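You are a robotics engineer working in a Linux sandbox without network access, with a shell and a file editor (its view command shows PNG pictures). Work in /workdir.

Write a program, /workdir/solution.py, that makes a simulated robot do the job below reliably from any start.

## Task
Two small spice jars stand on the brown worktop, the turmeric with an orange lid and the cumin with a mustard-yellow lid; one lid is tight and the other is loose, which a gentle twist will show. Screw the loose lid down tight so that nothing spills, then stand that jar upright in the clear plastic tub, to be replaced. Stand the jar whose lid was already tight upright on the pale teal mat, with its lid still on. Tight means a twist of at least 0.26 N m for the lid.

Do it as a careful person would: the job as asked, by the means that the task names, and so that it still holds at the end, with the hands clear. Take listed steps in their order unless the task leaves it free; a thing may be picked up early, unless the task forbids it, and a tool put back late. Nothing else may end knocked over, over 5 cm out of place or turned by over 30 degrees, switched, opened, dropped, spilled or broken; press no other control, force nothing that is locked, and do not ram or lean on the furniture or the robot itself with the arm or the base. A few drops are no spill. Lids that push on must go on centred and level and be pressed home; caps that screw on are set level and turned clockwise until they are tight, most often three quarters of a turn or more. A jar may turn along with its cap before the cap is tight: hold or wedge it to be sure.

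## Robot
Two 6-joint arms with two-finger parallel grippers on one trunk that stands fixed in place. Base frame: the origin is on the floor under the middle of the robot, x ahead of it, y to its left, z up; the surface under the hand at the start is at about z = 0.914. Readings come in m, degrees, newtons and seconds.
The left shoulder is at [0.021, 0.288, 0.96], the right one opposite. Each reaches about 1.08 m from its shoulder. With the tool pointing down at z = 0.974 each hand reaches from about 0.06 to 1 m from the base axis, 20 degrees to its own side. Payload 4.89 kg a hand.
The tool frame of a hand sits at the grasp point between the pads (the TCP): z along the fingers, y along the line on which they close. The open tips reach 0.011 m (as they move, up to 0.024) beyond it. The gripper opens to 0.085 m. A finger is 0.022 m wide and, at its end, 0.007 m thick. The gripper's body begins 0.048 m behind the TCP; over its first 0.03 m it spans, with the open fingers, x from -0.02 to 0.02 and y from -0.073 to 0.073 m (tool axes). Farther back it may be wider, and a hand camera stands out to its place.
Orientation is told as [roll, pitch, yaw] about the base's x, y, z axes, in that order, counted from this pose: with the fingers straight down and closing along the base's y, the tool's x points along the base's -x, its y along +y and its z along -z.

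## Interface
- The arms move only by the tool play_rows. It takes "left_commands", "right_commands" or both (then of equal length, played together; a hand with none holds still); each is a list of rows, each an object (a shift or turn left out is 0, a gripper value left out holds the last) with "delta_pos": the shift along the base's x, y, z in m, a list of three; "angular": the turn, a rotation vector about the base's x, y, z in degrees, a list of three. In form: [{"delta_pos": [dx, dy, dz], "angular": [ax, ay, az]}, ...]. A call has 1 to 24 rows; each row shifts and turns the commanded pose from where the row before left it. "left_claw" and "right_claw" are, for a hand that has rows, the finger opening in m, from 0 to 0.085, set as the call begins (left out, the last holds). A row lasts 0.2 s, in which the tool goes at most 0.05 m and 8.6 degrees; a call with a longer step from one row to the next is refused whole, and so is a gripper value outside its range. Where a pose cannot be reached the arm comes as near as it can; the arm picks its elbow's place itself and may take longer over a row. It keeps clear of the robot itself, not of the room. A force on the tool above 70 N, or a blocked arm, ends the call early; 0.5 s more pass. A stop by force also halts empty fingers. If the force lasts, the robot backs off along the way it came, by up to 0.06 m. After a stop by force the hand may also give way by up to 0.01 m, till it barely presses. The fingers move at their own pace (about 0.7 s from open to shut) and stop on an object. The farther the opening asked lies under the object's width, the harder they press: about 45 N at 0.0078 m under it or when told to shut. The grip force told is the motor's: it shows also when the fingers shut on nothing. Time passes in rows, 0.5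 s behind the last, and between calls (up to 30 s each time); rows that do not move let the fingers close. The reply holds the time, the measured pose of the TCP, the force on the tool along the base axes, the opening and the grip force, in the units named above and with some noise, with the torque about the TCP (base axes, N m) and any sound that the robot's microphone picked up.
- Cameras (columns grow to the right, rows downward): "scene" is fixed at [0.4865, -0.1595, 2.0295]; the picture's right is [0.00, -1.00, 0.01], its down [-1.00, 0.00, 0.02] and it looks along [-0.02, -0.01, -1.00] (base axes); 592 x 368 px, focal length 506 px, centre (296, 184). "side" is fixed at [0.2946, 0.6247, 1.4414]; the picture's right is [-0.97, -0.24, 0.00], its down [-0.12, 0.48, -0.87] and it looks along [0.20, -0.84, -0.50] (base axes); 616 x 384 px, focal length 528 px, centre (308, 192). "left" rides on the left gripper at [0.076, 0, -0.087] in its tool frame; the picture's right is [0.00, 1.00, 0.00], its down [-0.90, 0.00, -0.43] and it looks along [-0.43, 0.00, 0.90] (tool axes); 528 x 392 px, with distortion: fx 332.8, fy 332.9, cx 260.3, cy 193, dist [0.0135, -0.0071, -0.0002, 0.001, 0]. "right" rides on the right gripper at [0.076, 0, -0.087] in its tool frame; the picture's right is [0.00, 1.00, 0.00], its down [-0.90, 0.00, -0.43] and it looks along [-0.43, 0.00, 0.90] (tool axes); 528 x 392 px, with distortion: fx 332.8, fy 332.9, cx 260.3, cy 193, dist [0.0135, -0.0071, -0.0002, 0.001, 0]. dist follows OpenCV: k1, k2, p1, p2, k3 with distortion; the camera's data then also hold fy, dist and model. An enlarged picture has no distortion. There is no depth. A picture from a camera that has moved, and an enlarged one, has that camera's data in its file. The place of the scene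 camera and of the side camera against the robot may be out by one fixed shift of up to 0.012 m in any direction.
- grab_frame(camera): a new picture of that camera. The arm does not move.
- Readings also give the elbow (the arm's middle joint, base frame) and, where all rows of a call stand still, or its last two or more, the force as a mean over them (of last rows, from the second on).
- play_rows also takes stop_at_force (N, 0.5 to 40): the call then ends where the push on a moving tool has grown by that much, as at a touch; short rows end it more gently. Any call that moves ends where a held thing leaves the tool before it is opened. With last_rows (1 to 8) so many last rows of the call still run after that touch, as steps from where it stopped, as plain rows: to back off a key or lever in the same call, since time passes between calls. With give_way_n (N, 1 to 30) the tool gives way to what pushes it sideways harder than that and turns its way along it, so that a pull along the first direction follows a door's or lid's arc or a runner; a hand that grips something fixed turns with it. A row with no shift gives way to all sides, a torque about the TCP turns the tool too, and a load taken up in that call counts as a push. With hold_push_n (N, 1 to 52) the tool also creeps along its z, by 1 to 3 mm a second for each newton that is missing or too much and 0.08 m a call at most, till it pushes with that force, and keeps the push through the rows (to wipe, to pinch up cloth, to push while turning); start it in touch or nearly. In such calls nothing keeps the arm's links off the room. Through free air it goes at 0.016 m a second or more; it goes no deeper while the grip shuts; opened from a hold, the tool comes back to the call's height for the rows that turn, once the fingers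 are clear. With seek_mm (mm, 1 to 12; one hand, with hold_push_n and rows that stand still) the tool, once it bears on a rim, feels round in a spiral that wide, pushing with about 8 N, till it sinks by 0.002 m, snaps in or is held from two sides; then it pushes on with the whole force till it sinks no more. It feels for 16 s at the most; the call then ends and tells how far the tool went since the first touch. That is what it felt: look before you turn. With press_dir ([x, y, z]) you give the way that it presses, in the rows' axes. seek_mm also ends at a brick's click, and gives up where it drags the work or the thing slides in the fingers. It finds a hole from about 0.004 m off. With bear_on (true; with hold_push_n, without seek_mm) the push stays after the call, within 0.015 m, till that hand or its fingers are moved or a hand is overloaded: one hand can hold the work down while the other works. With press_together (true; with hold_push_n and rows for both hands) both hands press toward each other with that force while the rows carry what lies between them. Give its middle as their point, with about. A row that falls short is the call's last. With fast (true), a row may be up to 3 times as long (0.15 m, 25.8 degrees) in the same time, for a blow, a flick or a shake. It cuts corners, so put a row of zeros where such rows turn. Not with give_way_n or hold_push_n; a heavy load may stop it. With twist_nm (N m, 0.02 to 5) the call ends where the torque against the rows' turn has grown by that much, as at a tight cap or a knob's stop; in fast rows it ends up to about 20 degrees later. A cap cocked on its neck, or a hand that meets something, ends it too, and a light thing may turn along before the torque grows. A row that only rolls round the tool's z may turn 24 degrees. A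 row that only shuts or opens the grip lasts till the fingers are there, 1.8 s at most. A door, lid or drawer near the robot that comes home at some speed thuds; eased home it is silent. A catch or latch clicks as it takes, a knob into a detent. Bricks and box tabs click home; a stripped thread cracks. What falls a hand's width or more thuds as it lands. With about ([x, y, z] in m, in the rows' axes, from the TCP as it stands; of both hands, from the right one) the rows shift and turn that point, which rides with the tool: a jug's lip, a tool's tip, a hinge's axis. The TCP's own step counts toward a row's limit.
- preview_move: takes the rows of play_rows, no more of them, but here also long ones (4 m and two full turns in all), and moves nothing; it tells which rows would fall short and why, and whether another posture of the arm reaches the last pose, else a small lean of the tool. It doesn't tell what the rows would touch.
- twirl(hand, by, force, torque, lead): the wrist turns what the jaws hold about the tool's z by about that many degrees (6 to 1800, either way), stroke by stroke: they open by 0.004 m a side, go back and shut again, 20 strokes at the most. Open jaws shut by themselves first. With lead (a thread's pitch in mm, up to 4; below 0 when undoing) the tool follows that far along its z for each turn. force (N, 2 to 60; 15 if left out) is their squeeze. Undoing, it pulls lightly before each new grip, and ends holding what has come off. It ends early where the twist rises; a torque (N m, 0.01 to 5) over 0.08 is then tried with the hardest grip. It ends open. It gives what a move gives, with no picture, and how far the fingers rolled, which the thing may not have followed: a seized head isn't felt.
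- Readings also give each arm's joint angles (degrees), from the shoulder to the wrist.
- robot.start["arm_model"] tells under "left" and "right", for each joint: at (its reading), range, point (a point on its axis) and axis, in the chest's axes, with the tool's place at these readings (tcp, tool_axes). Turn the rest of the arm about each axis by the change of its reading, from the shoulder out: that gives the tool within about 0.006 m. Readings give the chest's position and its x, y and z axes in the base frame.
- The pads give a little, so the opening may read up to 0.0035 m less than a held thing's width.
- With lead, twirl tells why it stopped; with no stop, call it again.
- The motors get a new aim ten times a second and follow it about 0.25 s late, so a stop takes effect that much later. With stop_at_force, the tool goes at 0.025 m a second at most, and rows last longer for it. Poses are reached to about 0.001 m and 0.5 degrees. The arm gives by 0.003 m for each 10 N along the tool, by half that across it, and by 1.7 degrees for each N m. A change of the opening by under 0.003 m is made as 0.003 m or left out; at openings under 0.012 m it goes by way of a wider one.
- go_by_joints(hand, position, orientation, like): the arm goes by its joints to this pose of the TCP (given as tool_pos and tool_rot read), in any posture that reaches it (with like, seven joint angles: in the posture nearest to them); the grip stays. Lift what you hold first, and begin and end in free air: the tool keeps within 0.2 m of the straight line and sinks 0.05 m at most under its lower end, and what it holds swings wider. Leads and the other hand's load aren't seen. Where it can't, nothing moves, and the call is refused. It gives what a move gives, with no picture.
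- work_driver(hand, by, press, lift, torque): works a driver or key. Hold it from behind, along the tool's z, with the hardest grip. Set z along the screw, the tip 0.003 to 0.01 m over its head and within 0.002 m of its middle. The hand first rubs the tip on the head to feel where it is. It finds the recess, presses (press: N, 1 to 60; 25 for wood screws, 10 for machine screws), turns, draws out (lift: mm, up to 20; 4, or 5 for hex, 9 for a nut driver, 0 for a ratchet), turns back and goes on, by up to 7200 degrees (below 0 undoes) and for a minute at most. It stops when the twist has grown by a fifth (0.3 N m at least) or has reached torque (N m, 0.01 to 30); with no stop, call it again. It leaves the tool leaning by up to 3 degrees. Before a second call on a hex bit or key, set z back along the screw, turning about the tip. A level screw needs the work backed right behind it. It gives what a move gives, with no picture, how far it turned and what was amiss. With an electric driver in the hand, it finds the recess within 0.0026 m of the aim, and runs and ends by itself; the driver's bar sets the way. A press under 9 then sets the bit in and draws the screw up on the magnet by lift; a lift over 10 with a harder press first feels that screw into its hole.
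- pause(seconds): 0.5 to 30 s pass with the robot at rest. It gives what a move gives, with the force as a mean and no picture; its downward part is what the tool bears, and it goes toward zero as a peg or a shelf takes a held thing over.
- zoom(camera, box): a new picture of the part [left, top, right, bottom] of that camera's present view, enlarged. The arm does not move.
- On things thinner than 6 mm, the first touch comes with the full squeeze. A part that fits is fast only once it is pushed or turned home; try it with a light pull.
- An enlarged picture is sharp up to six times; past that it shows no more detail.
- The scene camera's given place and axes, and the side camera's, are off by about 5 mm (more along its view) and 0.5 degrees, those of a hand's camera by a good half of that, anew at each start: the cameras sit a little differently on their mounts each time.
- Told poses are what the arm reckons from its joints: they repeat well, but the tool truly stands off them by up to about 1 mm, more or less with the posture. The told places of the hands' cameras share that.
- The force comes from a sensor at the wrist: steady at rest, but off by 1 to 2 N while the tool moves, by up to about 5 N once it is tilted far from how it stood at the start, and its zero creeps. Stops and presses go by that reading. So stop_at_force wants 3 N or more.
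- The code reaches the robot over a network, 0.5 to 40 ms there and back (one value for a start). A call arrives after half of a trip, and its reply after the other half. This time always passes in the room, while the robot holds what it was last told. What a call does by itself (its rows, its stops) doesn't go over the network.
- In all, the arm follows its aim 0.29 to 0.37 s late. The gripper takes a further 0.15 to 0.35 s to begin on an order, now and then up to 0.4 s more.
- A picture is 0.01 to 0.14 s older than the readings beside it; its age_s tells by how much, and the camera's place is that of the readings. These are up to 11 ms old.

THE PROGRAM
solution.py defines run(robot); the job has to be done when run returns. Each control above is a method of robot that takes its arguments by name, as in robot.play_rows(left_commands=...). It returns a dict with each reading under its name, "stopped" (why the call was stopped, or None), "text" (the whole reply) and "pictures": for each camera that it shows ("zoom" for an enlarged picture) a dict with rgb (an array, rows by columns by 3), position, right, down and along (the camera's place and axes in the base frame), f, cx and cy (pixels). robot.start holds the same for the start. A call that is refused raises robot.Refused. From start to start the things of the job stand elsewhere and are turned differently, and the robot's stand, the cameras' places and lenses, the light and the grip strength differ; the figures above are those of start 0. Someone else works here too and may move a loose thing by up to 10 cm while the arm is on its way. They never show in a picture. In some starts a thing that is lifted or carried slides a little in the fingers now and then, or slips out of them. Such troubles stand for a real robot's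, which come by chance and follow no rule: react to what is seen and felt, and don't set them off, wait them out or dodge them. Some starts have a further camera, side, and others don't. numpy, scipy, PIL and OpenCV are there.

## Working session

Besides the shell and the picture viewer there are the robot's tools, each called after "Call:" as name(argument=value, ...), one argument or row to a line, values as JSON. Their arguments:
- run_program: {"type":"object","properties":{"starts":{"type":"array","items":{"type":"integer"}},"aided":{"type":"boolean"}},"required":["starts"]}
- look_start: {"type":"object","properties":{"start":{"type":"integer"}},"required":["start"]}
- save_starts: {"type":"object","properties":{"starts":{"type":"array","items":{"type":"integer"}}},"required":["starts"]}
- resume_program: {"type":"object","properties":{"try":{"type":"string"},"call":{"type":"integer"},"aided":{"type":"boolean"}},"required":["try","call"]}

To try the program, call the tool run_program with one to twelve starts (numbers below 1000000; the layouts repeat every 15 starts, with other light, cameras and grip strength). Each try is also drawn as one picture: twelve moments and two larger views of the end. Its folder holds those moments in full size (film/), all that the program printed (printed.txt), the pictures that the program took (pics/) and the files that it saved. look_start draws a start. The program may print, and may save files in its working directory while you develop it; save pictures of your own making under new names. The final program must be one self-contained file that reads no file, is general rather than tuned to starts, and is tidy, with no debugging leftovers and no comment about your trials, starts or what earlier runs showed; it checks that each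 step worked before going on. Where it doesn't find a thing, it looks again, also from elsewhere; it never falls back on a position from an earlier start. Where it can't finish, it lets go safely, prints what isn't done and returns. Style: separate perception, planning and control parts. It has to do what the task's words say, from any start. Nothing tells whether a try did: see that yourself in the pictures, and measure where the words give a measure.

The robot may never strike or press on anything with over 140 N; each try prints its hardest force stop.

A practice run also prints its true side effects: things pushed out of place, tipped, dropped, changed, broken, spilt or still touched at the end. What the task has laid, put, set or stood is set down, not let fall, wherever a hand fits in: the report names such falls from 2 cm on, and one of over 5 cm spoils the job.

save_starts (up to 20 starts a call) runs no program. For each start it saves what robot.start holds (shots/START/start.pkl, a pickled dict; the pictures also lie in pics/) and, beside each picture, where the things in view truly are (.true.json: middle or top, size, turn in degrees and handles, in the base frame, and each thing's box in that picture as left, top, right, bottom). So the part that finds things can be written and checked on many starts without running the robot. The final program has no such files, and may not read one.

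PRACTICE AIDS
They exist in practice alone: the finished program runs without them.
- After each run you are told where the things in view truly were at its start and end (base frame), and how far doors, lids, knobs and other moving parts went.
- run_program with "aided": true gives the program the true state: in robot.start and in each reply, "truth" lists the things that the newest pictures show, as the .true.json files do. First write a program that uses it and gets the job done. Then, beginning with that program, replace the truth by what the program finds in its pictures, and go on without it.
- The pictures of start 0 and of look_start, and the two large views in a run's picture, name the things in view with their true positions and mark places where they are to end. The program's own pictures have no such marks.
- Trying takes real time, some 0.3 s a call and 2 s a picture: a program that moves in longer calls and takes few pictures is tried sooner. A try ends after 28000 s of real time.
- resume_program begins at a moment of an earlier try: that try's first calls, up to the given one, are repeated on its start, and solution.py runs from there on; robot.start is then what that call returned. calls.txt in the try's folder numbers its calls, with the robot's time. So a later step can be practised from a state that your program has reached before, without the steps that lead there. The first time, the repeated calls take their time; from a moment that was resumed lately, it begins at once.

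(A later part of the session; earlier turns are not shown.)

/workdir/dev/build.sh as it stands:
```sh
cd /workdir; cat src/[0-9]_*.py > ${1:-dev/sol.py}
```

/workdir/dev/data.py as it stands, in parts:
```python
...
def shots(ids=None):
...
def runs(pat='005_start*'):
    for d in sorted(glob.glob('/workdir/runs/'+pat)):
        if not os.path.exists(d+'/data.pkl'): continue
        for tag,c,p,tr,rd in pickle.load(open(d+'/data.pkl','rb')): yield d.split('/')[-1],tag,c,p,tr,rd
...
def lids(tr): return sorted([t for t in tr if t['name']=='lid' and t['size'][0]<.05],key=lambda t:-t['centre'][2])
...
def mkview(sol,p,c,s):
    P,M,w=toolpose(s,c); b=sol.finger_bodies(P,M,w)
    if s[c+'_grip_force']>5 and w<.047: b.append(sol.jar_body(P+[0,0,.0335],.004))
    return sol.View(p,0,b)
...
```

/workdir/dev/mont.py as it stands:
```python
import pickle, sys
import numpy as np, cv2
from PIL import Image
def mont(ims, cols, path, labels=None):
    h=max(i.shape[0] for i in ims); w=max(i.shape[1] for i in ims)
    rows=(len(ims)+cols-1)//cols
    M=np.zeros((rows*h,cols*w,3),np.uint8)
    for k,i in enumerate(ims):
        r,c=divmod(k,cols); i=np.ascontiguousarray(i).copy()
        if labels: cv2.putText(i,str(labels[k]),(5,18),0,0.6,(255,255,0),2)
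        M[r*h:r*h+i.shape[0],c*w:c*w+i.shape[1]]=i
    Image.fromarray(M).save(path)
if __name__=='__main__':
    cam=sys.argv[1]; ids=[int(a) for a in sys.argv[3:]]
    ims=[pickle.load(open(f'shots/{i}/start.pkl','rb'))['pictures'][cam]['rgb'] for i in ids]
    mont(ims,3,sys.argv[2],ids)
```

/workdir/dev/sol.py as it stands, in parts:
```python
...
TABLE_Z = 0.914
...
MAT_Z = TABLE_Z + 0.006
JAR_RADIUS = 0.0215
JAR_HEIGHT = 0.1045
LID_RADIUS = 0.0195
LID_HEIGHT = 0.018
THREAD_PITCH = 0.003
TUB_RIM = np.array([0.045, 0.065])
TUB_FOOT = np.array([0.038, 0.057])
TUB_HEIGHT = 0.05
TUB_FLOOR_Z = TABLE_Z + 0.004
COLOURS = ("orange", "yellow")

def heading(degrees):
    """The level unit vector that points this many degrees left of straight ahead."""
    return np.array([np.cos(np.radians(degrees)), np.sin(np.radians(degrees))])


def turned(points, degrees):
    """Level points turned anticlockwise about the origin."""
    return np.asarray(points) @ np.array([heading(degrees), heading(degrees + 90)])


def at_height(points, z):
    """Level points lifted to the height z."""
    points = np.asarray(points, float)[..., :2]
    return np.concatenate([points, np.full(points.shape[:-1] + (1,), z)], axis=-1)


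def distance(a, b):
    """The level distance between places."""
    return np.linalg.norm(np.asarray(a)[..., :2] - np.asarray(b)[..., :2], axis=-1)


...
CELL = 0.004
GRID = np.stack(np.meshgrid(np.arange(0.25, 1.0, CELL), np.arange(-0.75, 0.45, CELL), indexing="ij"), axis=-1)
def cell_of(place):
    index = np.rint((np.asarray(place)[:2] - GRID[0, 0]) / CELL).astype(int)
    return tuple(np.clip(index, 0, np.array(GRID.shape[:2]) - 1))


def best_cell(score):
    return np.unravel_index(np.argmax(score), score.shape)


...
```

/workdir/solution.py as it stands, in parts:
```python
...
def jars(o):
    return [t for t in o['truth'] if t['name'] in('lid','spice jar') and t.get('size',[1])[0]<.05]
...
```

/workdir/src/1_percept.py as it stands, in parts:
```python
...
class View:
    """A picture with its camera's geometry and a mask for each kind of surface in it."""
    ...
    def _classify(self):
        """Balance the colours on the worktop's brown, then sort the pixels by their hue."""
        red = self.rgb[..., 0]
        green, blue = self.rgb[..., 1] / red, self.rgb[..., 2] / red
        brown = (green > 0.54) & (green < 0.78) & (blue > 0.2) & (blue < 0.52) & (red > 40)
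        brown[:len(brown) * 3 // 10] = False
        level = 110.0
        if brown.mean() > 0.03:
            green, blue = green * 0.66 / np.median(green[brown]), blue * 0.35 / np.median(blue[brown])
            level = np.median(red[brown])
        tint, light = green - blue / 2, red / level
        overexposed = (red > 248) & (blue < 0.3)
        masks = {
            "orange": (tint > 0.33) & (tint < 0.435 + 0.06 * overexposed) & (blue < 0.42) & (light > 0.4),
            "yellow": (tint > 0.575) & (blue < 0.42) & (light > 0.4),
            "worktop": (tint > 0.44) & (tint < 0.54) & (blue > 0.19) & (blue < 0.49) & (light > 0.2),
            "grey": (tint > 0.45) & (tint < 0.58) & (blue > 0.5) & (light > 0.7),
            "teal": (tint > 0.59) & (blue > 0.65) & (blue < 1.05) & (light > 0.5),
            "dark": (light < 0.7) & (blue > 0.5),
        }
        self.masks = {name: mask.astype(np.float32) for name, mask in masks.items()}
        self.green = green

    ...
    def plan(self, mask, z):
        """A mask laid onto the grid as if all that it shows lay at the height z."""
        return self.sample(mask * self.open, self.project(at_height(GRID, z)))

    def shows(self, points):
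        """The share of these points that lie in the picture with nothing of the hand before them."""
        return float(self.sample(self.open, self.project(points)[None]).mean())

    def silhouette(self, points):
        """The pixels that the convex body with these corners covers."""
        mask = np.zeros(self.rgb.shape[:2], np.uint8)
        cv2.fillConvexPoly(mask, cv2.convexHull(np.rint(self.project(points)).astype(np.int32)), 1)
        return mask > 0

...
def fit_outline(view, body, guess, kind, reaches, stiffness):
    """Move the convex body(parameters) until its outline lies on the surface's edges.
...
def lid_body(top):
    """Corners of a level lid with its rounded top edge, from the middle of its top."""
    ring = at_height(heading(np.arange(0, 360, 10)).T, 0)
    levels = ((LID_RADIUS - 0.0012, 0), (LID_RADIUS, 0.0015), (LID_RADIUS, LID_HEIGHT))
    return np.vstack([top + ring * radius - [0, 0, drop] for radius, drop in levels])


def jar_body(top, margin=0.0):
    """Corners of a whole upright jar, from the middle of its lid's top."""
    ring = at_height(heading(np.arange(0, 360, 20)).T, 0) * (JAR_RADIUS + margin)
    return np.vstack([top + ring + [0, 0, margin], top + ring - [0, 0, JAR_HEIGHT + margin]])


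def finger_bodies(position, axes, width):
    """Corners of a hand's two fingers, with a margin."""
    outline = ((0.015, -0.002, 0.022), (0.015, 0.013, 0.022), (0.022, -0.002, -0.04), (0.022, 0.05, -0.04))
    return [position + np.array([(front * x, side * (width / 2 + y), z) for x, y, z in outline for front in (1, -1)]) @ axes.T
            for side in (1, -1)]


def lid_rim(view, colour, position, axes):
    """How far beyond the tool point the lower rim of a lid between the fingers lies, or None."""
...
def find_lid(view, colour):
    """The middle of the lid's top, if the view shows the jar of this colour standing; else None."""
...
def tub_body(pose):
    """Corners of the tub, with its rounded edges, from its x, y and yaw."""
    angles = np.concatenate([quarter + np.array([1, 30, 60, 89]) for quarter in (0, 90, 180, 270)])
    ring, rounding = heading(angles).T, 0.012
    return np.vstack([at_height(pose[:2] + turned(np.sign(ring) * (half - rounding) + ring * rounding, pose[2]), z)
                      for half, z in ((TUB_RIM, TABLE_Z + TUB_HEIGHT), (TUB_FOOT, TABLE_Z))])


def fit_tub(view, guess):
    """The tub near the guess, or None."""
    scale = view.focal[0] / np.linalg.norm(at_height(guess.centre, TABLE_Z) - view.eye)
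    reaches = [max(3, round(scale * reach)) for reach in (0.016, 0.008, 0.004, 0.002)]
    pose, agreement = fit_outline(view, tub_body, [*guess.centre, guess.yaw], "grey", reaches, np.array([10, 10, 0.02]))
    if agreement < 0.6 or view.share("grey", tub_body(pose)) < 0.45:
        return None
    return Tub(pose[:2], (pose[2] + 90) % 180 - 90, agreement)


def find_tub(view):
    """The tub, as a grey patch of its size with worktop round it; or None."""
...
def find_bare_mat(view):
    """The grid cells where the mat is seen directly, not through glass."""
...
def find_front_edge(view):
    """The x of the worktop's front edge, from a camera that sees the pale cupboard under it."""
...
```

View /workdir/dev/m1.png

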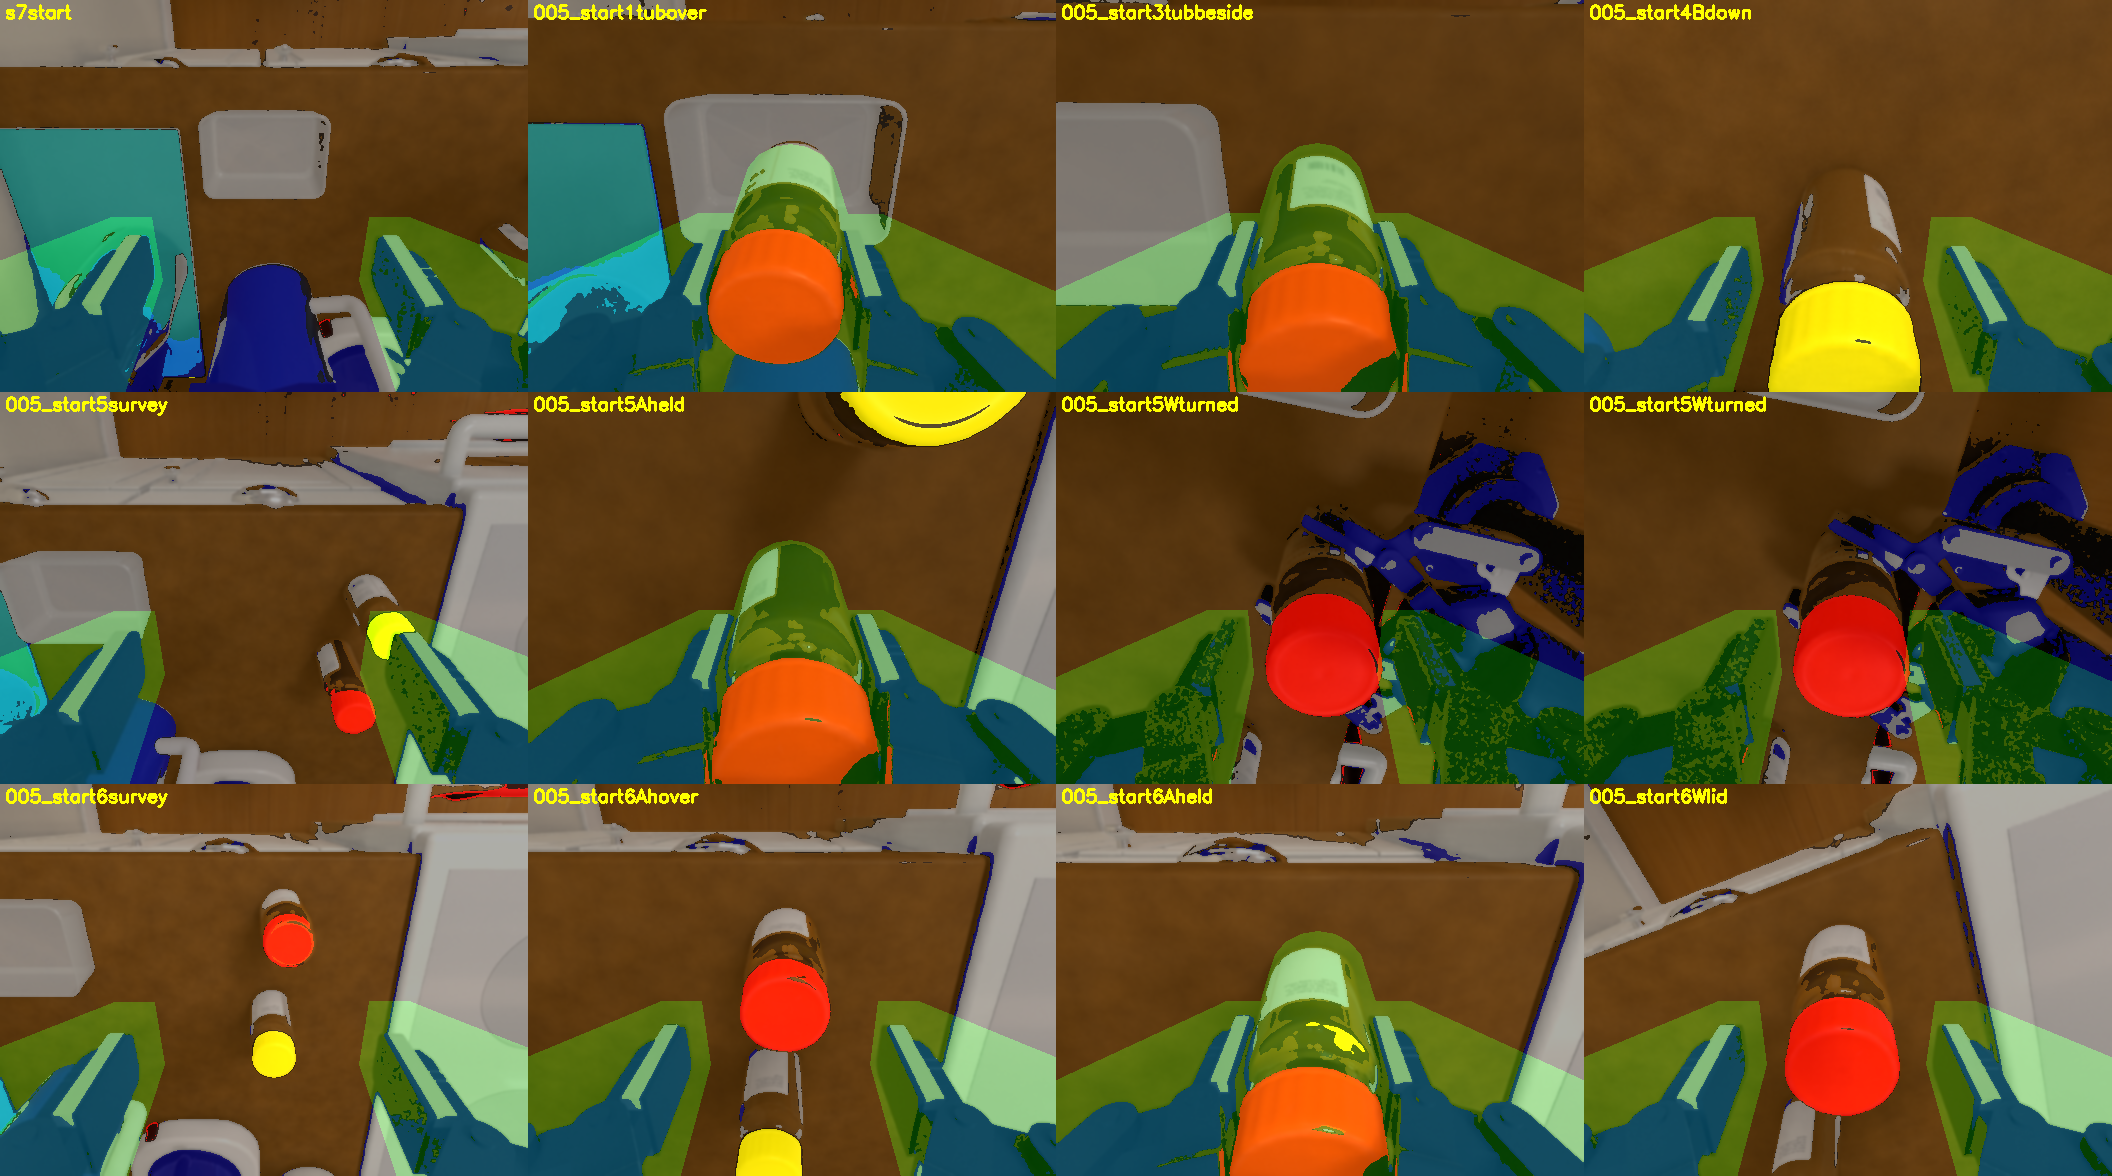

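```bash
cd /workdir; python - <<'E'
s=open('src/1_percept.py').read()
s=s.replace('''    outline = ((0.015, -0.002, 0.022), (0.015, 0.013, 0.022), (0.022, -0.002, -0.04), (0.022, 0.05, -0.04))
''','''    tip = 0.028 - 0.17 * width
    outline = ((0.013, -0.001, tip), (0.013, 0.011, tip), (0.018, -0.001, -0.04), (0.018, 0.045, -0.04))
''')
s=s.replace('(blue < 0.49) & (light > 0.2)','(blue < 0.47) & (light > 0.2)').replace('(tint < 0.58) & (blue > 0.5) & (light > 0.7)','(tint < 0.58) & (blue > 0.47) & (light > 0.6)')
s=s.replace('"dark": (light < 0.7) & (blue > 0.5)','"dark": (light < 0.6) & (blue > 0.47)')
open('src/1_percept.py','w').write(s)
E
sh dev/build.sh
cat > dev/t3.py <<'E'
import sys,time,itertools; sys.path.insert(0,'dev')
from data import *
import sol; from sol import *
np.set_printoptions(precision=1,suppress=True,linewidth=170)
def body(p):
    angles = np.concatenate([quarter + np.array([1, 30, 60, 89]) for quarter in (0, 90, 180, 270)])
    ring=heading(angles).T
    return np.vstack([at_height(p[:2] + turned(np.sign(ring) * (half - r) + ring * r, p[2]), z) for half,r, z in ((p[3:5],p[7], TABLE_Z + TUB_HEIGHT), (p[5:7],p[7], TABLE_Z))])
R={}
for n,tag,c,p,tr,s in itertools.chain(shots(),runs()):
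    if c!='right' or tag not in('start','Tdone','Tup','tubover','survey','Gdone'): continue
    v=mkview(sol,p,c,s); T=[t for t in tr if t['name']=='notions tub' and 'centre' in t][0]['centre']
    f,a=fit_outline(v,body,[T[0],T[1],0,.045,.065,.038,.057,.012],'grey',[12,6,4,3],np.array([10,10,.02,100,100,100,100,100]))
    R.setdefault(tag,[]).append(np.r_[f[3:]*1000,a*10])
for k,r in R.items(): print(k,np.median(r,0),np.std(r,0))
E
python dev/t3.py
```

```text
start [45.2 65.4 38.7 60.4 11.8  9.6] [0.6 0.8 0.6 1.4 0.9 0.4]
survey [44.8 64.  40.5 58.1  8.3 10. ] [0.7 0.8 0.8 0.7 1.3 0.4]
tubover [45.  65.8 39.9 59.8 11.5  9.8] [1.1 0.4 1.1 4.7 0.4 0.1]
Tup [45.5 65.8 40.  62.  11.6  8.7] [0.3 0.4 0.4 2.9 0.3 0.1]
Tdone [45.7 65.5 38.  57.  12.   9.1] [0.2 0.3 0.  0.  0.1 0.2]
Gdone [45.5 66.1 38.  57.  12.1  9.4] [0.2 0.4 0.  0.  0.3 0.2]
```

```bash
cd /workdir; sed -i 's/TUB_FOOT = np.array(\[0.038, 0.057\])/TUB_FOOT = np.array([0.040, 0.060])/' src/0_head.py
sed -i 's/if agreement < 0.6 or view.share("grey"/if agreement < 0.55 or view.share("grey"/' src/1_percept.py
cat >> src/1_percept.py <<'E'
def eye_offset(sightings):
    """A hand camera's level offset in tool axes, from two (place, tool axes) sightings of one thing."""
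    (first, first_axes), (second, second_axes) = sightings
    return np.append(np.linalg.solve((first_axes - second_axes)[:2, :2], (first - second)[:2]), 0)


class World:
    """What the pictures have shown so far."""

    def __init__(self, edge):
        self.edge = edge
        self.lids = {}
        self.tub = None
        self.mat = np.zeros(GRID.shape[:2], bool)
        self.bare = np.zeros(GRID.shape[:2], bool)

    def update(self, view, held=None):
        """Take in a view; return the names of the things that it shows."""
        seen = set()
        for colour in COLOURS:
            lid = find_lid(view, colour) if colour != held else None
            if lid is not None and lid[0] > self.edge:
                seen.add(colour)
                whole_and_near = view.shows(lid_body(lid)) > 0.95 and np.linalg.norm(lid - view.eye) < 0.18
                if whole_and_near or colour not in self.lids or distance(lid, self.lids[colour]) > 0.015:
                    self.lids[colour] = lid

        if self.tub is None or view.shows(self._tub_corners()) > 0.5:
            tub = (self.tub and fit_tub(view, self.tub)) or find_tub(view)
            if tub is not None and tub.centre[0] > self.edge:
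                seen.add("tub")
                self.tub = tub

        bare = view.masks["worktop"].copy()
        known = [jar_body(self.lids[colour], 0.005) for colour in seen & set(COLOURS)]
        for body in known + ([self._tub_corners()] if "tub" in seen else []):
            bare[view.silhouette(body)] = 1
        self.bare |= view.plan(bare, TABLE_Z) > 0.5
        return seen

    def update_mat(self, view):
        """Take the bare part of the mat from a view; return whether it shows enough of it."""
        mat = find_bare_mat(view)
        if mat.sum() * CELL ** 2 < 0.01:
            return False
        self.mat = mat
        return True

    def _tub_corners(self):
        return tub_body(np.append(self.tub.centre, self.tub.yaw))

    def clutter(self):
        """The cells behind the front edge that were never seen bare."""
        unknown = ~(self.bare | self.mat) & (GRID[..., 0] > self.edge)
        return ndimage.binary_opening(unknown, iterations=2, border_value=1)

    def other_lid(self, colour):
        return self.lids.get(other_colour(colour))

    def in_tub(self, place):
        return self.tub.gap(place) < -JAR_RADIUS

    def on_mat(self, place):
        return clearance_from(~self.mat)[cell_of(place)] > JAR_RADIUS + CELL

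    def surface_under(self, place):
        if self.tub.gap(place) < 0:
            return TUB_FLOOR_Z
        return MAT_Z if self.mat[cell_of(place)] else TABLE_Z


E
python - <<'E'
s=open('/workdir/src/0_head.py').read()
s=s.replace('''def heading(''','''def other_colour(colour):
    return COLOURS[1 - COLOURS.index(colour)]


def heading(''')
s=s.replace('''def best_cell(''','''def clearance_from(cells):
    """For each cell of the grid, its distance from the nearest of these cells."""
    return ndimage.distance_transform_edt(~cells) * CELL if cells.any() else np.full(cells.shape, np.inf)


def best_cell(''')
open('/workdir/src/0_head.py','w').write(s)
E
cat > src/2_plan.py <<'E'
# ======================================================================================
# Planning
# ======================================================================================

FRONT_LANE = 0.09        # behind the front edge: where the hand travels sideways
BACK_ZONE = 0.17         # behind the front edge: where tall things may overhang
WORK_INSET = 0.045       # behind the front edge: where the left hand can reach a jar from the side
LONGEST_LEG = 0.07       # between two looks at a carried jar
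SIDE_HEADING = -20       # of the left hand's fingers as they hold a jar


def top_down(yaw):
    """Tool axes with the fingers straight down; at yaw 0 the camera is on the robot's side."""
    return Rotation.from_euler("z", yaw, degrees=True).as_matrix() @ np.diag([-1.0, 1.0, -1.0])


def from_side():
    """Tool axes with the fingers nearly level, closing level, and the camera on top."""
    along = np.append(heading(SIDE_HEADING) * np.cos(np.radians(3)), -np.sin(np.radians(3)))
    across = np.append(heading(SIDE_HEADING - 90), 0)
    return np.column_stack([np.cross(across, along), across, along])


def room_from_other(world, colour, places):
    other = world.other_lid(colour)
    return np.full(np.shape(places)[:-1], np.inf) if other is None else distance(places, other)


def hand_yaw(world, colour, place, preferred=0.0, blocked=()):
    """The yaw at which the right hand keeps clear of the other jar and of the clutter."""
    fingers = np.array([(0, y) for y in (-0.06, -0.04, 0.04, 0.06)])
    housing = np.array([(0, -0.073), (0, 0.073), (0.06, 0), (-0.095, -0.025), (-0.095, 0.025)])
    room = clearance_from(world.clutter())

    def merit(yaw):
        low = room_from_other(world, colour, place[:2] + turned(fingers, yaw)).min()
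        high = min(room[cell_of(point)] for point in place[:2] + turned(housing, yaw))
        tried = any(abs(yaw - bad) < 25 for bad in blocked)
        return 3 * min(low, 0.055) + min(high, 0.04) - 0.0003 * abs(yaw - preferred) - tried

    return max(range(-70, 71, 5), key=merit)


def work_spot(world, colour):
    """A place at the front edge, left of the tub, with room for both hands; and the hand's yaw."""
    row = cell_of([world.edge + WORK_INSET, 0])[0]
    places = GRID[row]
    merit = (np.minimum(room_from_other(world, colour, places), 0.11)
             + 1.5 * np.minimum(world.tub.gap(places), 0.09)
             + 0.7 * np.minimum(clearance_from(world.clutter())[row], 0.10)
             - 0.05 * np.abs(places[:, 1] - world.tub.centre[1]))
    usable = world.bare[row] & ~world.mat[row] & (places[:, 1] > world.tub.centre[1])
    return places[np.argmax(np.where(usable, merit, -np.inf))], SIDE_HEADING


def tub_spot(world, colour):
    """The middle of the tub, with the fingers opening along its length."""
    return world.tub.centre, world.tub.yaw


def mat_spot(world, colour):
    """A place well on the mat, clear of what stands there, on the side away from the wall."""
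    inside = clearance_from(~world.mat)
    merit = (4 * np.minimum(inside, 0.044)
             + np.minimum(clearance_from(world.clutter()), 0.08)
             + np.minimum(world.tub.gap(GRID), 0.06)
             + np.minimum(room_from_other(world, colour, GRID), 0.09)
             + 0.5 * GRID[..., 1])
    return GRID[best_cell(np.where(inside > JAR_RADIUS + 2 * CELL, merit, -np.inf))], 0.0


def cheapest_path(cost, start, goal):
    """The cells of the cheapest way over the grid (A*; no cell costs less than one)."""
    steps = [(i, j, np.hypot(i, j)) for i in (-1, 0, 1) for j in (-1, 0, 1) if i or j]
    ahead = (distance(GRID, GRID[goal]) / CELL).tolist()
    rows, columns = cost.shape
    cost = cost.tolist()
    came_from, queue = {}, [(0.0, 0.0, start, start)]
    while goal not in came_from:
        _, spent, cell, parent = heapq.heappop(queue)
        if cell in came_from:
            continue
        came_from[cell] = parent
        for di, dj, length in steps:
            i, j = cell[0] + di, cell[1] + dj
            if 0 <= i < rows and 0 <= j < columns and (i, j) not in came_from:
                total = spent + length * cost[i][j]
                heapq.heappush(queue, (total + ahead[i][j], total, (i, j), cell))
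    path = [goal]
    while path[-1] != start:
        path.append(came_from[path[-1]])
    return path[::-1]


def carry_route(world, colour, start, goal):
    """Short legs for a carried jar, each as x, y and the height of the highest thing under it.

    The jar keeps low over the bare top wherever it can, so that a slip does no harm, and it
    changes height only on the spot.
    """
    gap, depth = world.tub.gap(GRID), GRID[..., 0] - world.edge
    heights = np.where(clearance_from(world.mat) < JAR_RADIUS + 0.015, MAT_Z, TABLE_Z)
    within_tub = world.tub.gap(start) < 0 and world.tub.gap(goal) < 0
    over_rim = (gap < JAR_RADIUS + 0.014) & (not within_tub)
    heights[gap < 0] = TUB_FLOOR_Z
    heights[over_rim] = TABLE_Z + TUB_HEIGHT + 0.004

    cost = 1 + 4.0 * over_rim + 50 * np.maximum(depth - BACK_ZONE, 0)
    for room, wanted, least in ((room_from_other(world, colour, GRID), 0.10, 0.062),
                                (clearance_from(world.clutter()), 0.085, 0.024), (depth, 0.055, 0.025)):
        cost += 60 * np.clip(1 - room / wanted, 0, 2) ** 2 + 200 * (room < least)
    cells = cheapest_path(cost, cell_of(start), cell_of(goal))
    points = np.array([start[:2]] + [GRID[cell] for cell in cells[1:-1]] + [goal[:2]])
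    levels = [max(heights[a], heights[b]) for a, b in zip(cells, cells[1:] or cells)]

    legs, first = [], 0
    for last in range(1, len(levels) + 1):
        if last == len(levels) or levels[last] != levels[first]:
            corners = cv2.approxPolyDP(points[first:last + 1].astype(np.float32), CELL, False).reshape(-1, 2).astype(float)
            legs.append(np.append(points[first], levels[first]))
            for a, b in zip(corners, corners[1:]):
                count = int(np.ceil(distance(a, b) / LONGEST_LEG))
                legs += [np.append(a + (b - a) * (k + 1) / count, levels[first]) for k in range(count)]
            first = last
    return legs


def travel_route(world, start, goal):
    """Corners for the empty right hand, which goes into and out of the back zone only straight and low."""
    lane = world.edge + FRONT_LANE
    if distance(start, goal) < 0.05:
        return [goal]
    leave = [np.array([lane, start[1], start[2]])] if start[0] > lane + 0.04 else []
    enter = [np.array([lane, goal[1], goal[2]])] if goal[0] > lane + 0.04 else []
    return leave + enter + [goal]


def viewpoints(world, near_y):
    """Places for the right hand from which to look over the worktop, the likeliest first."""
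    first = float(np.clip(near_y, -0.32, 0.05))
    along = sorted((-0.32, -0.22, -0.12, -0.03, 0.07), key=lambda y: abs(y - first))
    return [np.array([world.edge + inset, y, TABLE_Z + rise])
            for inset, rise, ys in ((FRONT_LANE, 0.27, [first] + along[1:]), (0.02, 0.29, along), (0.12, 0.20, along[:3]))
            for y in ys]


E
cat > src/3_control.py <<'E'
# ======================================================================================
# Control
# ======================================================================================

# Heights of the tool above a jar's foot, and of the empty hand above the worktop.
BODY_GRIP = 0.071
LID_GRIP = 0.107
SIDE_GRIP = 0.033
HOVER_Z = TABLE_Z + 0.141
CARRY_CLEARANCE = 0.014

# Finger openings.
OPEN, ROUND_JAR, ROUND_LID, SQUEEZE = 0.085, 0.07, 0.056, 0.03

# Twists in N m, and the yaws between which the right hand turns a lid.
GENTLE_TWIST, TIGHT_TWIST = 0.15, 0.40
STROKE_START, STROKE_END = 100, -100

# The left hand's waiting place, clear of the worktop, and the arm's posture there.
LEFT_TURNING_PLACE = np.array([0.33, 0.28, 1.17])
LEFT_STANDBY = np.array([0.30, 0.20, 1.05])
LEFT_POSTURE = [41, 17, 0, 126, 53, -111, 0]


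class Unfinished(Exception):
    """A step of the job cannot be done."""


class Hand:
    """One arm with its gripper and its camera."""

    def __init__(self, robot, side, readings):
        self.robot, self.side, self.readings = robot, side, readings
        self.eye_error = np.zeros(3)

    def _reading(self, name):
        return np.array(self.readings[f"{self.side}_{name}"], float)

    @property
    def position(self):
        return self._reading("tool_pos")

    @property
    def axes(self):
        return Rotation.from_euler("xyz", self._reading("tool_rot"), degrees=True).as_matrix() @ top_down(0)

    @property
    def yaw(self):
        return float(self._reading("tool_rot")[2])

    @property
    def width(self):
        return float(self._reading("width"))

    @property
    def twist(self):
        """The torque with which a lid resists being turned clockwise."""
        return float(self._reading("ft_torque")[2])

    def play(self, rows, claw=None, **options):
        """Play rows; return whether they all ran."""
        if claw is not None:
            options[f"{self.side}_claw"] = claw
        for first in range(0, len(rows), 24):
            reply = self.robot.play_rows(**{f"{self.side}_commands": rows[first:first + 24]}, **options)
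            self.readings.update(reply)
            if reply["stopped"]:
                return False
        return True

    def move(self, position, axes=None, claw=None, step=0.04, guard=None):
        """Move straight to a pose, stopping at a push of guard newtons; return whether it got there."""
        shift = position - self.position
        turn = np.zeros(3) if axes is None else Rotation.from_matrix(axes @ self.axes.T).as_rotvec(degrees=True)
        count = int(max(1, np.ceil(np.linalg.norm(shift) / step), np.ceil(np.linalg.norm(turn) / 8)))
        rows = [{"delta_pos": (shift / count).tolist(), "angular": (turn / count).tolist()}] * count + [{}]
        options = {} if guard is None else {"stop_at_force": guard}
        return self.play(rows, claw, **options) and np.linalg.norm(position - self.position) < 0.006

    def go(self, position, axes=None, **options):
        """A move through free air, which has to succeed."""
        if not self.move(position, axes, **options):
            raise Unfinished(f"the {self.side} hand did not get to {np.round(position, 3).tolist()}")

    def go_by_joints(self, position, axes, like):
        orientation = Rotation.from_matrix(axes @ top_down(0)).as_euler("xyz", degrees=True)
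        self.readings.update(self.robot.go_by_joints(hand=self.side, position=position.tolist(),
                                                     orientation=orientation.tolist(), like=like))
        if np.linalg.norm(position - self.position) > 0.01:
            raise Unfinished(f"the {self.side} arm did not get into its posture")

    def grip(self, opening):
        self.play([{}], opening)

    def holds(self, radius):
        return abs(self.width - (2 * radius - 0.001)) < 0.003

    def screw(self, degrees, count, settle=0, **options):
        """Turn clockwise in count rows of so many degrees, sinking with the thread."""
        row = {"angular": [0, 0, -degrees], "delta_pos": [0, 0, -THREAD_PITCH * degrees / 360]}
        return self.play([row] * count + [{}] * settle, **options)

    def look(self, holding=False):
        picture = self.robot.grab_frame(camera=self.side)["pictures"][self.side]
        in_the_way = finger_bodies(self.position, self.axes, self.width)
        if holding:
            in_the_way.append(jar_body(self.position + [0, 0, JAR_HEIGHT - BODY_GRIP], 0.004))
        return View(picture, self.axes @ self.eye_error, in_the_way)


class Job:
    """The steps of the job, each checked by sight or feel before the next."""

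    def __init__(self, robot):
        readings = dict(robot.start)
        self.left, self.right = Hand(robot, "left", readings), Hand(robot, "right", readings)
        self.world = None
        self.view, self.seen = None, set()
        self.held = None
        self.refuge = None
        self.left_at_jar = False
        self.to_do = ["tighten the loose lid", "stand that jar in the tub", "stand the other jar on the mat"]

    # ---- the job --------------------------------------------------------------------

    def do(self):
        self.left.go(LEFT_TURNING_PLACE, claw=ROUND_JAR)
        self.left.go_by_joints(LEFT_STANDBY, from_side(), LEFT_POSTURE)
        self.survey()
        loose = self.tighten_loose_lid()
        tight = other_colour(loose)
        placings = {self.to_do[1]: (loose, tub_spot, self.world.in_tub), self.to_do[2]: (tight, mat_spot, self.world.on_mat)}
        self.to_do = list(placings)
        for _ in range(3):
            for step in list(self.to_do):
                self.place(*placings[step])
                self.to_do.remove(step)
            self.look_over_result()
            self.to_do = [step for step, (colour, _, is_there) in placings.items() if not is_there(self.world.lids[colour])]
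            if not self.to_do:
                print(f"Done: the {loose} lid was loose and is tight; its jar is in the tub, the {tight} one on the mat.")
                return
        raise Unfinished("the jars do not stay in their places")

    def survey(self):
        """Find the worktop's front edge, the tub, the mat and both jars."""
        for x, y in ((0.42, -0.27), (0.36, -0.2), (0.33, -0.3)):
            self.right.go(np.array([x, y, TABLE_Z + 0.31]), top_down(0), claw=OPEN)
            view = self.right.look()
            edge = find_front_edge(view)
            if edge is not None:
                break
        else:
            raise Unfinished("the worktop's front edge is not to be seen")
        self.world = World(edge)
        self.world.update(view)
        self.find_tub_and_mat()
        self.search(lambda: len(self.world.lids) == 2, 0.0, "a jar")

    def tighten_loose_lid(self):
        """Try the lids, the one that sits higher first, and tighten the loose one; return its colour."""
        front, back = sorted(COLOURS, key=lambda colour: self.world.lids[colour][0])
        self.hover(front)
        self.calibrate_camera(front, (-35, 35))
        heights = {colour: self.hover(colour)[2] for colour in (front, back)}
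        for colour in sorted(COLOURS, key=heights.get, reverse=True):
            self.hold_from_side(colour)
            zero = self.grip_lid(colour)
            is_loose = not self.twist_until(zero + GENTLE_TWIST, 1.0, 8)
            if is_loose:
                self.tighten(colour, zero)
            self.right.grip(ROUND_JAR)
            self.rise()
            self.withdraw_left()
            if is_loose:
                return colour
        raise Unfinished("neither lid gives to a gentle twist")

    def place(self, colour, spot, is_there):
        for _ in range(3):
            if spot is mat_spot:
                self.find_tub_and_mat()
            self.bring(colour, spot)
            if is_there(self.world.lids[colour]):
                return
        raise Unfinished(f"the {colour} jar does not stand where it should")

    def look_over_result(self):
        """With the hand lifted clear, see afresh where both jars and the tub stand."""
        middle = np.mean([lid[1] for lid in self.world.lids.values()])
        self.world.lids.clear()
        self.search(lambda: len(self.world.lids) == 2, middle, "a jar")

    def let_go(self):
        """Set down what is held and take both hands clear."""
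        if self.held:
            self.right.move(at_height(self.refuge, self.right.position[2]), step=0.02, guard=8)
            self.lower(TABLE_Z + BODY_GRIP)
            self.held = None
        if self.world is not None:
            self.right.grip(ROUND_JAR)
            self.rise()
            self.withdraw_left()

    # ---- looking --------------------------------------------------------------------

    def look(self):
        self.view = self.right.look(holding=self.held is not None)
        self.seen = self.world.update(self.view, self.held)

    def search(self, found, near_y, what):
        """Look from one place after another until found() holds."""
        for place in viewpoints(self.world, near_y):
            if self.travel(place, 0, OPEN):
                self.look()
                if found():
                    return
        raise Unfinished(f"{what} is not to be found")

    def find_tub_and_mat(self):
        if self.world.tub is None:
            self.search(lambda: "tub" in self.seen, -0.25, "the tub")
        self.search(lambda: self.world.update_mat(self.view), self.world.tub.centre[1] - 0.08, "the mat")

    def hover(self, colour, blocked=None):
        """Bring the open hand right above a jar, wherever it stands now; return its lid's top."""
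        blocked = [] if blocked is None else blocked
        for _ in range(8):
            lid = self.world.lids[colour]
            yaw = hand_yaw(self.world, colour, lid, blocked=blocked)
            if not self.travel(at_height(lid, HOVER_Z + self.world.surface_under(lid) - TABLE_Z), yaw, ROUND_JAR):
                blocked.append(yaw)
            self.look()
            if colour not in self.seen:
                self.search(lambda: colour in self.seen, lid[1], f"the {colour} jar")
            elif distance(self.world.lids[colour], self.right.position) < 0.01:
                return self.world.lids[colour]
        raise Unfinished(f"the hand does not get above the {colour} jar")

    def calibrate_camera(self, colour, yaws):
        """See a lid from two yaws, which tells how the camera sits off its told place."""
        sightings = []
        for yaw in yaws:
            self.turn_to(yaw)
            lid = find_lid(self.right.look(), colour)
            if lid is None:
                return
            sightings.append((lid, self.right.axes))
        error = self.right.eye_error + eye_offset(sightings)
        if np.linalg.norm(error) < 0.011:
            self.right.eye_error = error

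    # ---- moving the empty hands -----------------------------------------------------

    def guard_for(self, *places):
        """A force stop for moves that come near the tall things at the back."""
        return 7 if max(place[0] for place in places) > self.world.edge + BACK_ZONE else None

    def rise(self):
        if self.right.position[2] < HOVER_Z - 0.003:
            self.right.go(at_height(self.right.position, HOVER_Z + 0.004), step=0.02)

    def travel(self, goal, yaw, opening):
        """Take the empty right hand to a place above the jars; return whether nothing was in its way."""
        self.rise()
        for corner in travel_route(self.world, self.right.position, goal):
            start = self.right.position
            guard = self.guard_for(start, corner)
            leaving = corner[0] < start[0] - 0.03 and guard is not None
            if not self.right.move(corner, None if leaving else top_down(yaw), None if leaving else opening, guard=guard):
                self.right.move(start, guard=15)
                return False
        return True

    def turn_to(self, yaw):
        """Turn the right hand on the spot, by way of yaw 0."""
        place = self.right.position
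        for angle in ([0] if abs(yaw - self.right.yaw) > 150 else []) + [yaw]:
            self.right.go(place, top_down(angle), guard=self.guard_for(place))

    def withdraw_left(self):
        if self.left_at_jar:
            self.left.grip(OPEN)
            self.left.go(self.left.position - 0.10 * from_side()[:, 2] + [0, 0, 0.01], step=0.02)
            self.left.go(LEFT_STANDBY, claw=ROUND_JAR)
            self.left_at_jar = False

    # ---- carrying a jar -------------------------------------------------------------

    def bring(self, colour, spot):
        """Carry a jar to spot(world, colour), taking it anew whenever it slides or slips."""
        for _ in range(8):
            arrived = self.carry(colour, spot, self.pick(colour))
            where = self.right.position
            self.right.grip(ROUND_JAR)
            self.held = None
            self.world.lids[colour] = at_height(where, TABLE_Z + JAR_HEIGHT)
            if arrived and distance(self.hover(colour), where) < 0.012:
                return
        raise Unfinished(f"the {colour} jar does not stay in the fingers")

    def rim_depth(self, colour):
        return lid_rim(self.view, colour, self.right.position, self.right.axes)

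    def pick(self, colour):
        """Grip a jar's body from above; return how deep its lid's rim lies between the fingers."""
        blocked = []
        for _ in range(5):
            lid = self.hover(colour, blocked)
            if not self.right.move(at_height(lid, self.world.surface_under(lid) + BODY_GRIP), step=0.01, guard=6):
                blocked.append(self.right.yaw)
                continue
            self.view = self.right.look()
            rim = self.rim_depth(colour)
            if rim is not None and abs(rim - (BODY_GRIP + LID_HEIGHT - JAR_HEIGHT)) < 0.008:
                self.right.grip(SQUEEZE)
                if self.right.holds(JAR_RADIUS):
                    self.held, self.refuge = colour, lid
                    return rim
                self.right.grip(ROUND_JAR)
        raise Unfinished(f"the {colour} jar could not be gripped")

    def surroundings(self, colour):
        other = self.world.other_lid(colour)
        return np.concatenate([self.world.tub.centre, np.zeros(2) if other is None else other[:2]])

    def carry(self, colour, spot, first_rim):
        """Carry the held jar, looking at it after each leg, and set it down; return whether at the spot."""
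        planned_for, legs, slide = None, [], 0.0
        for _ in range(60):
            if planned_for is None or np.abs(self.surroundings(colour) - planned_for).max() > 0.005:
                planned_for = self.surroundings(colour)
                goal, final_yaw = spot(self.world, colour)
                legs = carry_route(self.world, colour, self.right.position, goal)
            if not legs:
                break
            target = legs[0] + [0, 0, CARRY_CLEARANCE + BODY_GRIP + slide]
            start = self.right.position
            if abs(target[2] - start[2]) > 0.004:
                free = self.right.move(at_height(start, target[2]), step=0.015)
            elif distance(legs.pop(0), start) > 0.002:
                yaw = hand_yaw(self.world, colour, target, final_yaw)
                free = self.right.move(target, top_down(yaw), step=0.02, guard=self.guard_for(start, target))
            else:
                continue

            self.look()
            rim = self.rim_depth(colour)
            if rim is None or self.right.width < 2 * LID_RADIUS - 0.005:
                return False
            slide = rim - first_rim
            here = self.right.position
            if self.world.tub.gap(here) > JAR_RADIUS + 0.008:
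                self.refuge = here
                if (slide > 0.008 and distance(here, goal) > 0.004) or not free:
                    self.lower(self.world.surface_under(here) + BODY_GRIP + slide)
                    return False
            elif not free:
                break

        sees_spot = spot is not tub_spot or "tub" in self.seen or self.right.position[2] < HOVER_Z - 0.03
        if not legs and sees_spot:
            height = self.right.position[2]
            if self.lower(self.world.surface_under(goal) + BODY_GRIP + slide):
                return True
            self.right.move(at_height(self.right.position, height), step=0.015)
        self.right.move(at_height(self.refuge, self.right.position[2]), step=0.02, guard=8)
        self.lower(self.world.surface_under(self.refuge) + BODY_GRIP + slide)
        return False

    def lower(self, expected_z):
        """Lower the held jar until it bears on something; return whether at about the expected height."""
        for _ in range(2):
            self.right.move(at_height(self.right.position, expected_z - 0.014), step=0.005, guard=4)
            if self.right.position[2] < expected_z + 0.005:
                break
        return self.right.position[2] < expected_z + 0.015

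    # ---- twisting a lid -------------------------------------------------------------

    def still_at(self, colour, lid):
        self.look()
        return colour in self.seen and distance(self.world.lids[colour], lid) < 0.006

    def hold_from_side(self, colour):
        """Stand a jar at the front edge and hold it there with the left hand."""
        for _ in range(3):
            self.bring(colour, work_spot)
            lid = self.world.lids[colour]
            grip = at_height(lid, TABLE_Z + SIDE_GRIP)
            self.left.go(grip - 0.09 * from_side()[:, 2], from_side(), claw=ROUND_JAR, step=0.025)
            if self.still_at(colour, lid):
                self.left_at_jar = True
                if self.left.move(grip, step=0.01, guard=8) and self.still_at(colour, lid):
                    self.left.grip(SQUEEZE)
                    if self.left.holds(JAR_RADIUS):
                        self.calibrate_camera(colour, (SIDE_HEADING, STROKE_START))
                        return
                self.withdraw_left()
            else:
                self.left.go(LEFT_STANDBY)
        raise Unfinished(f"the left hand does not get hold of the {colour} jar")

    def grip_lid(self, colour):
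        """Centre on the held jar's lid and grip it; return the torque reading at rest."""
        self.turn_to(STROKE_START)
        for _ in range(3):
            self.look()
            lid = self.world.lids[colour] if colour in self.seen else self.left.position
            if self.right.move(at_height(lid, TABLE_Z + LID_GRIP), claw=ROUND_LID, step=0.01, guard=6):
                zero = self.right.twist
                self.right.grip(SQUEEZE)
                if self.right.holds(LID_RADIUS):
                    return zero
            self.right.grip(ROUND_JAR)
            self.rise()
        raise Unfinished(f"the {colour} lid could not be gripped")

    def twist_until(self, torque, step, count):
        """Turn the gripped lid in up to count small steps; return whether it came to resist with this torque."""
        for _ in range(count):
            self.right.screw(step, 1, settle=2)
            if self.right.twist >= torque:
                return True
        return False

    def tighten(self, colour, zero):
        """Turn the gripped lid stroke by stroke until it seats, then in small steps until it is tight."""
        for _ in range(6):
            while self.right.yaw > STROKE_END + 9:
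                ran_free = self.right.screw(9, int((self.right.yaw - STROKE_END) / 9), twist_nm=GENTLE_TWIST)
                if not ran_free and self.twist_until(zero + TIGHT_TWIST, 2.0, 16):
                    return
            self.right.grip(ROUND_LID)
            zero = self.grip_lid(colour)
        raise Unfinished(f"the {colour} lid does not get tight")


def run(robot):
    job = Job(robot)
    try:
        job.do()
    except (Unfinished, robot.Refused) as trouble:
        print(f"Stopped: {trouble}. Not done: {'; '.join(job.to_do) or 'the last check'}.")
        try:
            job.let_go()
        except (Unfinished, robot.Refused) as more_trouble:
            print(f"The hands may not be clear: {more_trouble}.")
E
cat > dev/tail.py <<'E'


# ---------------- dev only
import sys as _sys, pickle as _pk, traceback as _tb, time as _time
class _Proxy:
    def __init__(s, r):
        s.r=r; s.start=r.start; s.Refused=r.Refused; s.f=open('log.txt','w'); s.n=0; s.pics=[]; s.last=dict(r.start); s.tr={}
        s.truth(r.start)
    def truth(s,o):
        out=''
        J=[t for t in o.get('truth',[]) if t['name']=='spice jar']; L=[t for t in o.get('truth',[]) if t['name']=='lid' and t['size'][0]<.05]
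        for t in sorted(J,key=lambda t:t['centre'][1]): out+=' J%s t%d'%(t['centre'],t['tilt'])
        for t in o.get('truth',[]):
            if 'centre' in t and t['name'] not in('lid','spice jar'):
                if t['name'] in s.tr and np.abs(np.subtract(s.tr[t['name']],t['centre'])).max()>.003: out+=' MOVED %s %s->%s'%(t['name'],s.tr[t['name']],t['centre'])
                s.tr[t['name']]=t['centre']
        return out
    def __getattr__(s,name):
        def call(**k):
            o=getattr(s.r,name)(**k); s.n+=1; s.last.update(o); l=s.last
            st=[f.name for f in _tb.extract_stack() if f.name not in('call','play','move','go','run','_run','do','<module>','<lambda>')][-4:]
            h='left' if 'left_commands' in k or k.get('hand')=='left' or k.get('camera')=='left' else 'right'
            snd=[x for x in o['text'].split('\n') if 'sound' in x or 'heard' in x]
            if name=='grab_frame':
                s.pics.append((s.n,'/'.join(st),k['camera'],o['pictures'][k['camera']],o.get('truth',[]),{a:b for a,b in l.items() if a not in('pictures','truth','text','arm_model')}))
                s.f.write('%d pic %s%s\n'%(s.n,'/'.join(st),s.truth(o)))
            else: s.f.write('%d %.1f %s %s %s y%.0f w%.4f g%.0f F%s T%.2f %s %s%s\n'%(s.n,l['t'],'/'.join(st),h[0],l[h+'_tool_pos'],l[h+'_tool_rot'][2],l[h+'_width'],l[h+'_grip_force'],l[h+'_wrist_force'],l[h+'_ft_torque'][2],('STOP '+o['stopped'][:110]) if o['stopped'] else '',snd or '',s.truth(o)))
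            s.f.flush(); return o
        return call
_run=run
def run(robot):
    p=_Proxy(robot)
    def wrap(cls,name,fmt):
        f=getattr(cls,name)
        def g(self,*a,**k):
            r=f(self,*a,**k); p.f.write('   > '+fmt(self,r)+'\n'); return r
        setattr(cls,name,g)
    wrap(World,'update',lambda w,r:'seen %s %s tub %s'%(sorted(r),{c[0]:v.round(4).tolist() for c,v in w.lids.items()},w.tub and np.r_[w.tub.centre,w.tub.yaw].round(3).tolist()))
    wrap(Job,'rim_depth',lambda j,r:'rim %s'%(None if r is None else round(r*1000,1)))
    wrap(Job,'calibrate_camera',lambda j,r:'eye %s'%(j.right.eye_error*1000).round(1))
    if '_hook' in globals(): _hook(p)
    try: _run(p)
    finally:
        print('calls',p.n,'pics',len(p.pics),'t',p.last['t'],'cpu',round(_time.process_time()))
        _pk.dump([(n,st,c,{**pic,'rgb':None},tr,rd) for n,st,c,pic,tr,rd in p.pics],open('meta.pkl','wb'))
E
cat > dev/mk.sh <<'E'
cd /workdir; sh dev/build.sh; cat dev/sol.py dev/tail.py $1 > solution.py; python -c "import ast;ast.parse(open('solution.py').read())"
E
sh dev/mk.sh; python -m pyflakes dev/sol.py 2>&1 | head
cat > dev/t4.py <<'E'
import sys,time,itertools; sys.path.insert(0,'dev')
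from data import *
import sol; from sol import *
from mont import mont
ims=[]
for k in '123456':
    w=None
    for n,tag,c,p,tr,s in runs('005_start'+k):
        if c!='right' or tag not in('tubmat','survey','Ahover','Apre'): continue
        v=mkview(sol,p,c,s)
        if w is None:
            T=[t for t in tr if t['name']=='notions tub' and 'centre' in t][0]['centre']; w=World(T[0]-.078); w.update_mat(v)
        w.update(v)
    im=np.dstack([w.clutter()*160,w.mat*120,w.bare*90]).astype(np.uint8); im=cv2.resize(im,None,fx=3,fy=3,interpolation=0)
    px=lambda p:tuple(int(x) for x in ((np.array(p[:2])-GRID[0,0])/CELL*3+1)[::-1])
    for l in w.lids.values(): cv2.circle(im,px(l),16,(255,255,0))
    cv2.polylines(im,[np.array([px(q) for q in w._tub_corners()[:16]])],True,(255,255,255))
    t0=time.time()
    for col,spot,cc in(('orange',work_spot,(0,255,0)),('orange',tub_spot,(0,255,255)),('yellow',mat_spot,(255,0,255))):
        g,y=spot(w,col); legs=carry_route(w,col,w.lids[col],g); print(k,spot.__name__,g.round(3),hand_yaw(w,col,w.lids[col]),[hand_yaw(w,col,l,y) for l in legs])
        for a,b in zip(legs,legs[1:]): cv2.line(im,px(a),px(b),cc,3 if b[2]>.95 else 1); cv2.circle(im,px(b),2,cc,-1)
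        w.lids[col]=at_height(g,1.02)
    print(time.time()-t0)
    ims.append(im[::-1,::-1][60:500,130:830])
mont(ims,3,'dev/m1.png')
E
python dev/t4.py
```

```text
python3.13: No module named pyflakes
1 work_spot [ 0.506 -0.098] 20 [-20, -20, -20, -20, -20]
1 tub_spot [ 0.541 -0.255] 0 [0, 0, 0, 0, 0, 0, 0]
1 mat_spot [ 0.562 -0.394] 50 [50, 50, 0, 0, 0, 0, 0, 35, -10, 0, 0, 5, 10, 15, 0, 10]
0.4015469551086426
2 work_spot [0.506 0.074] 50 [-25, -25, -25, 45, 50, -35]
2 tub_spot [ 0.54  -0.253] 50 [50, 50, 45, 0, 0, 0, 0, 0, 0, 15, -15, -15, 0, 0]
2 mat_spot [ 0.562 -0.394] 0 [0, 0, 0, 0, 0, 0, 0, 15, -35, -10, -5, 0, 0, 5, 10, 15, 10, 15]
0.48066163063049316
3 work_spot [ 0.458 -0.098] 0 [-20, -20, -20, -20, -20]
3 tub_spot [ 0.487 -0.254] 0 [0, 0, 0, 0, 0, 0, 0]
3 mat_spot [ 0.51  -0.394] -20 [-20, 0, 0, 0, 0, 0, 0, 0, 15, -40, -10, 0, 0, 5, 15, 5, 10]
0.40165162086486816
4 work_spot [ 0.558 -0.094] 0 [-20, -20, -20]
4 tub_spot [ 0.594 -0.25 ] 0 [0, 0, 0, 0, 5, 35, -40, -40]
4 mat_spot [ 0.614 -0.39 ] -10 [-10, 0, 0, 15, 5, 10, 35, 0, 0, 0, 0, 20, -55]
0.38673949241638184
5 work_spot [ 0.558 -0.094] 0 [-20, -20, -20, -20, -20]
5 tub_spot [ 0.585 -0.251] 0 [0, 0, 0, 0, 0, 0, 0]
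5 mat_spot [ 0.606 -0.39 ] 40 [40, 0, 0, 0, 0, 0, 35, -15, 0, 0, 0, 5, 5, 10, 10, 10, 15]
0.4075508117675781
6 work_spot [ 0.506 -0.15 ] 0 [-20, -20, -20, -20, -20]
6 tub_spot [ 0.539 -0.306] 0 [0, 0, 0, 0, 0, 0, 0]
6 mat_spot [ 0.562 -0.442] 0 [0, 0, 0, 0, 30, 30, 45, 0, 15, 15, 35, -5, -5, -5, 0, 5, -35, -30]
0.4020535945892334
```

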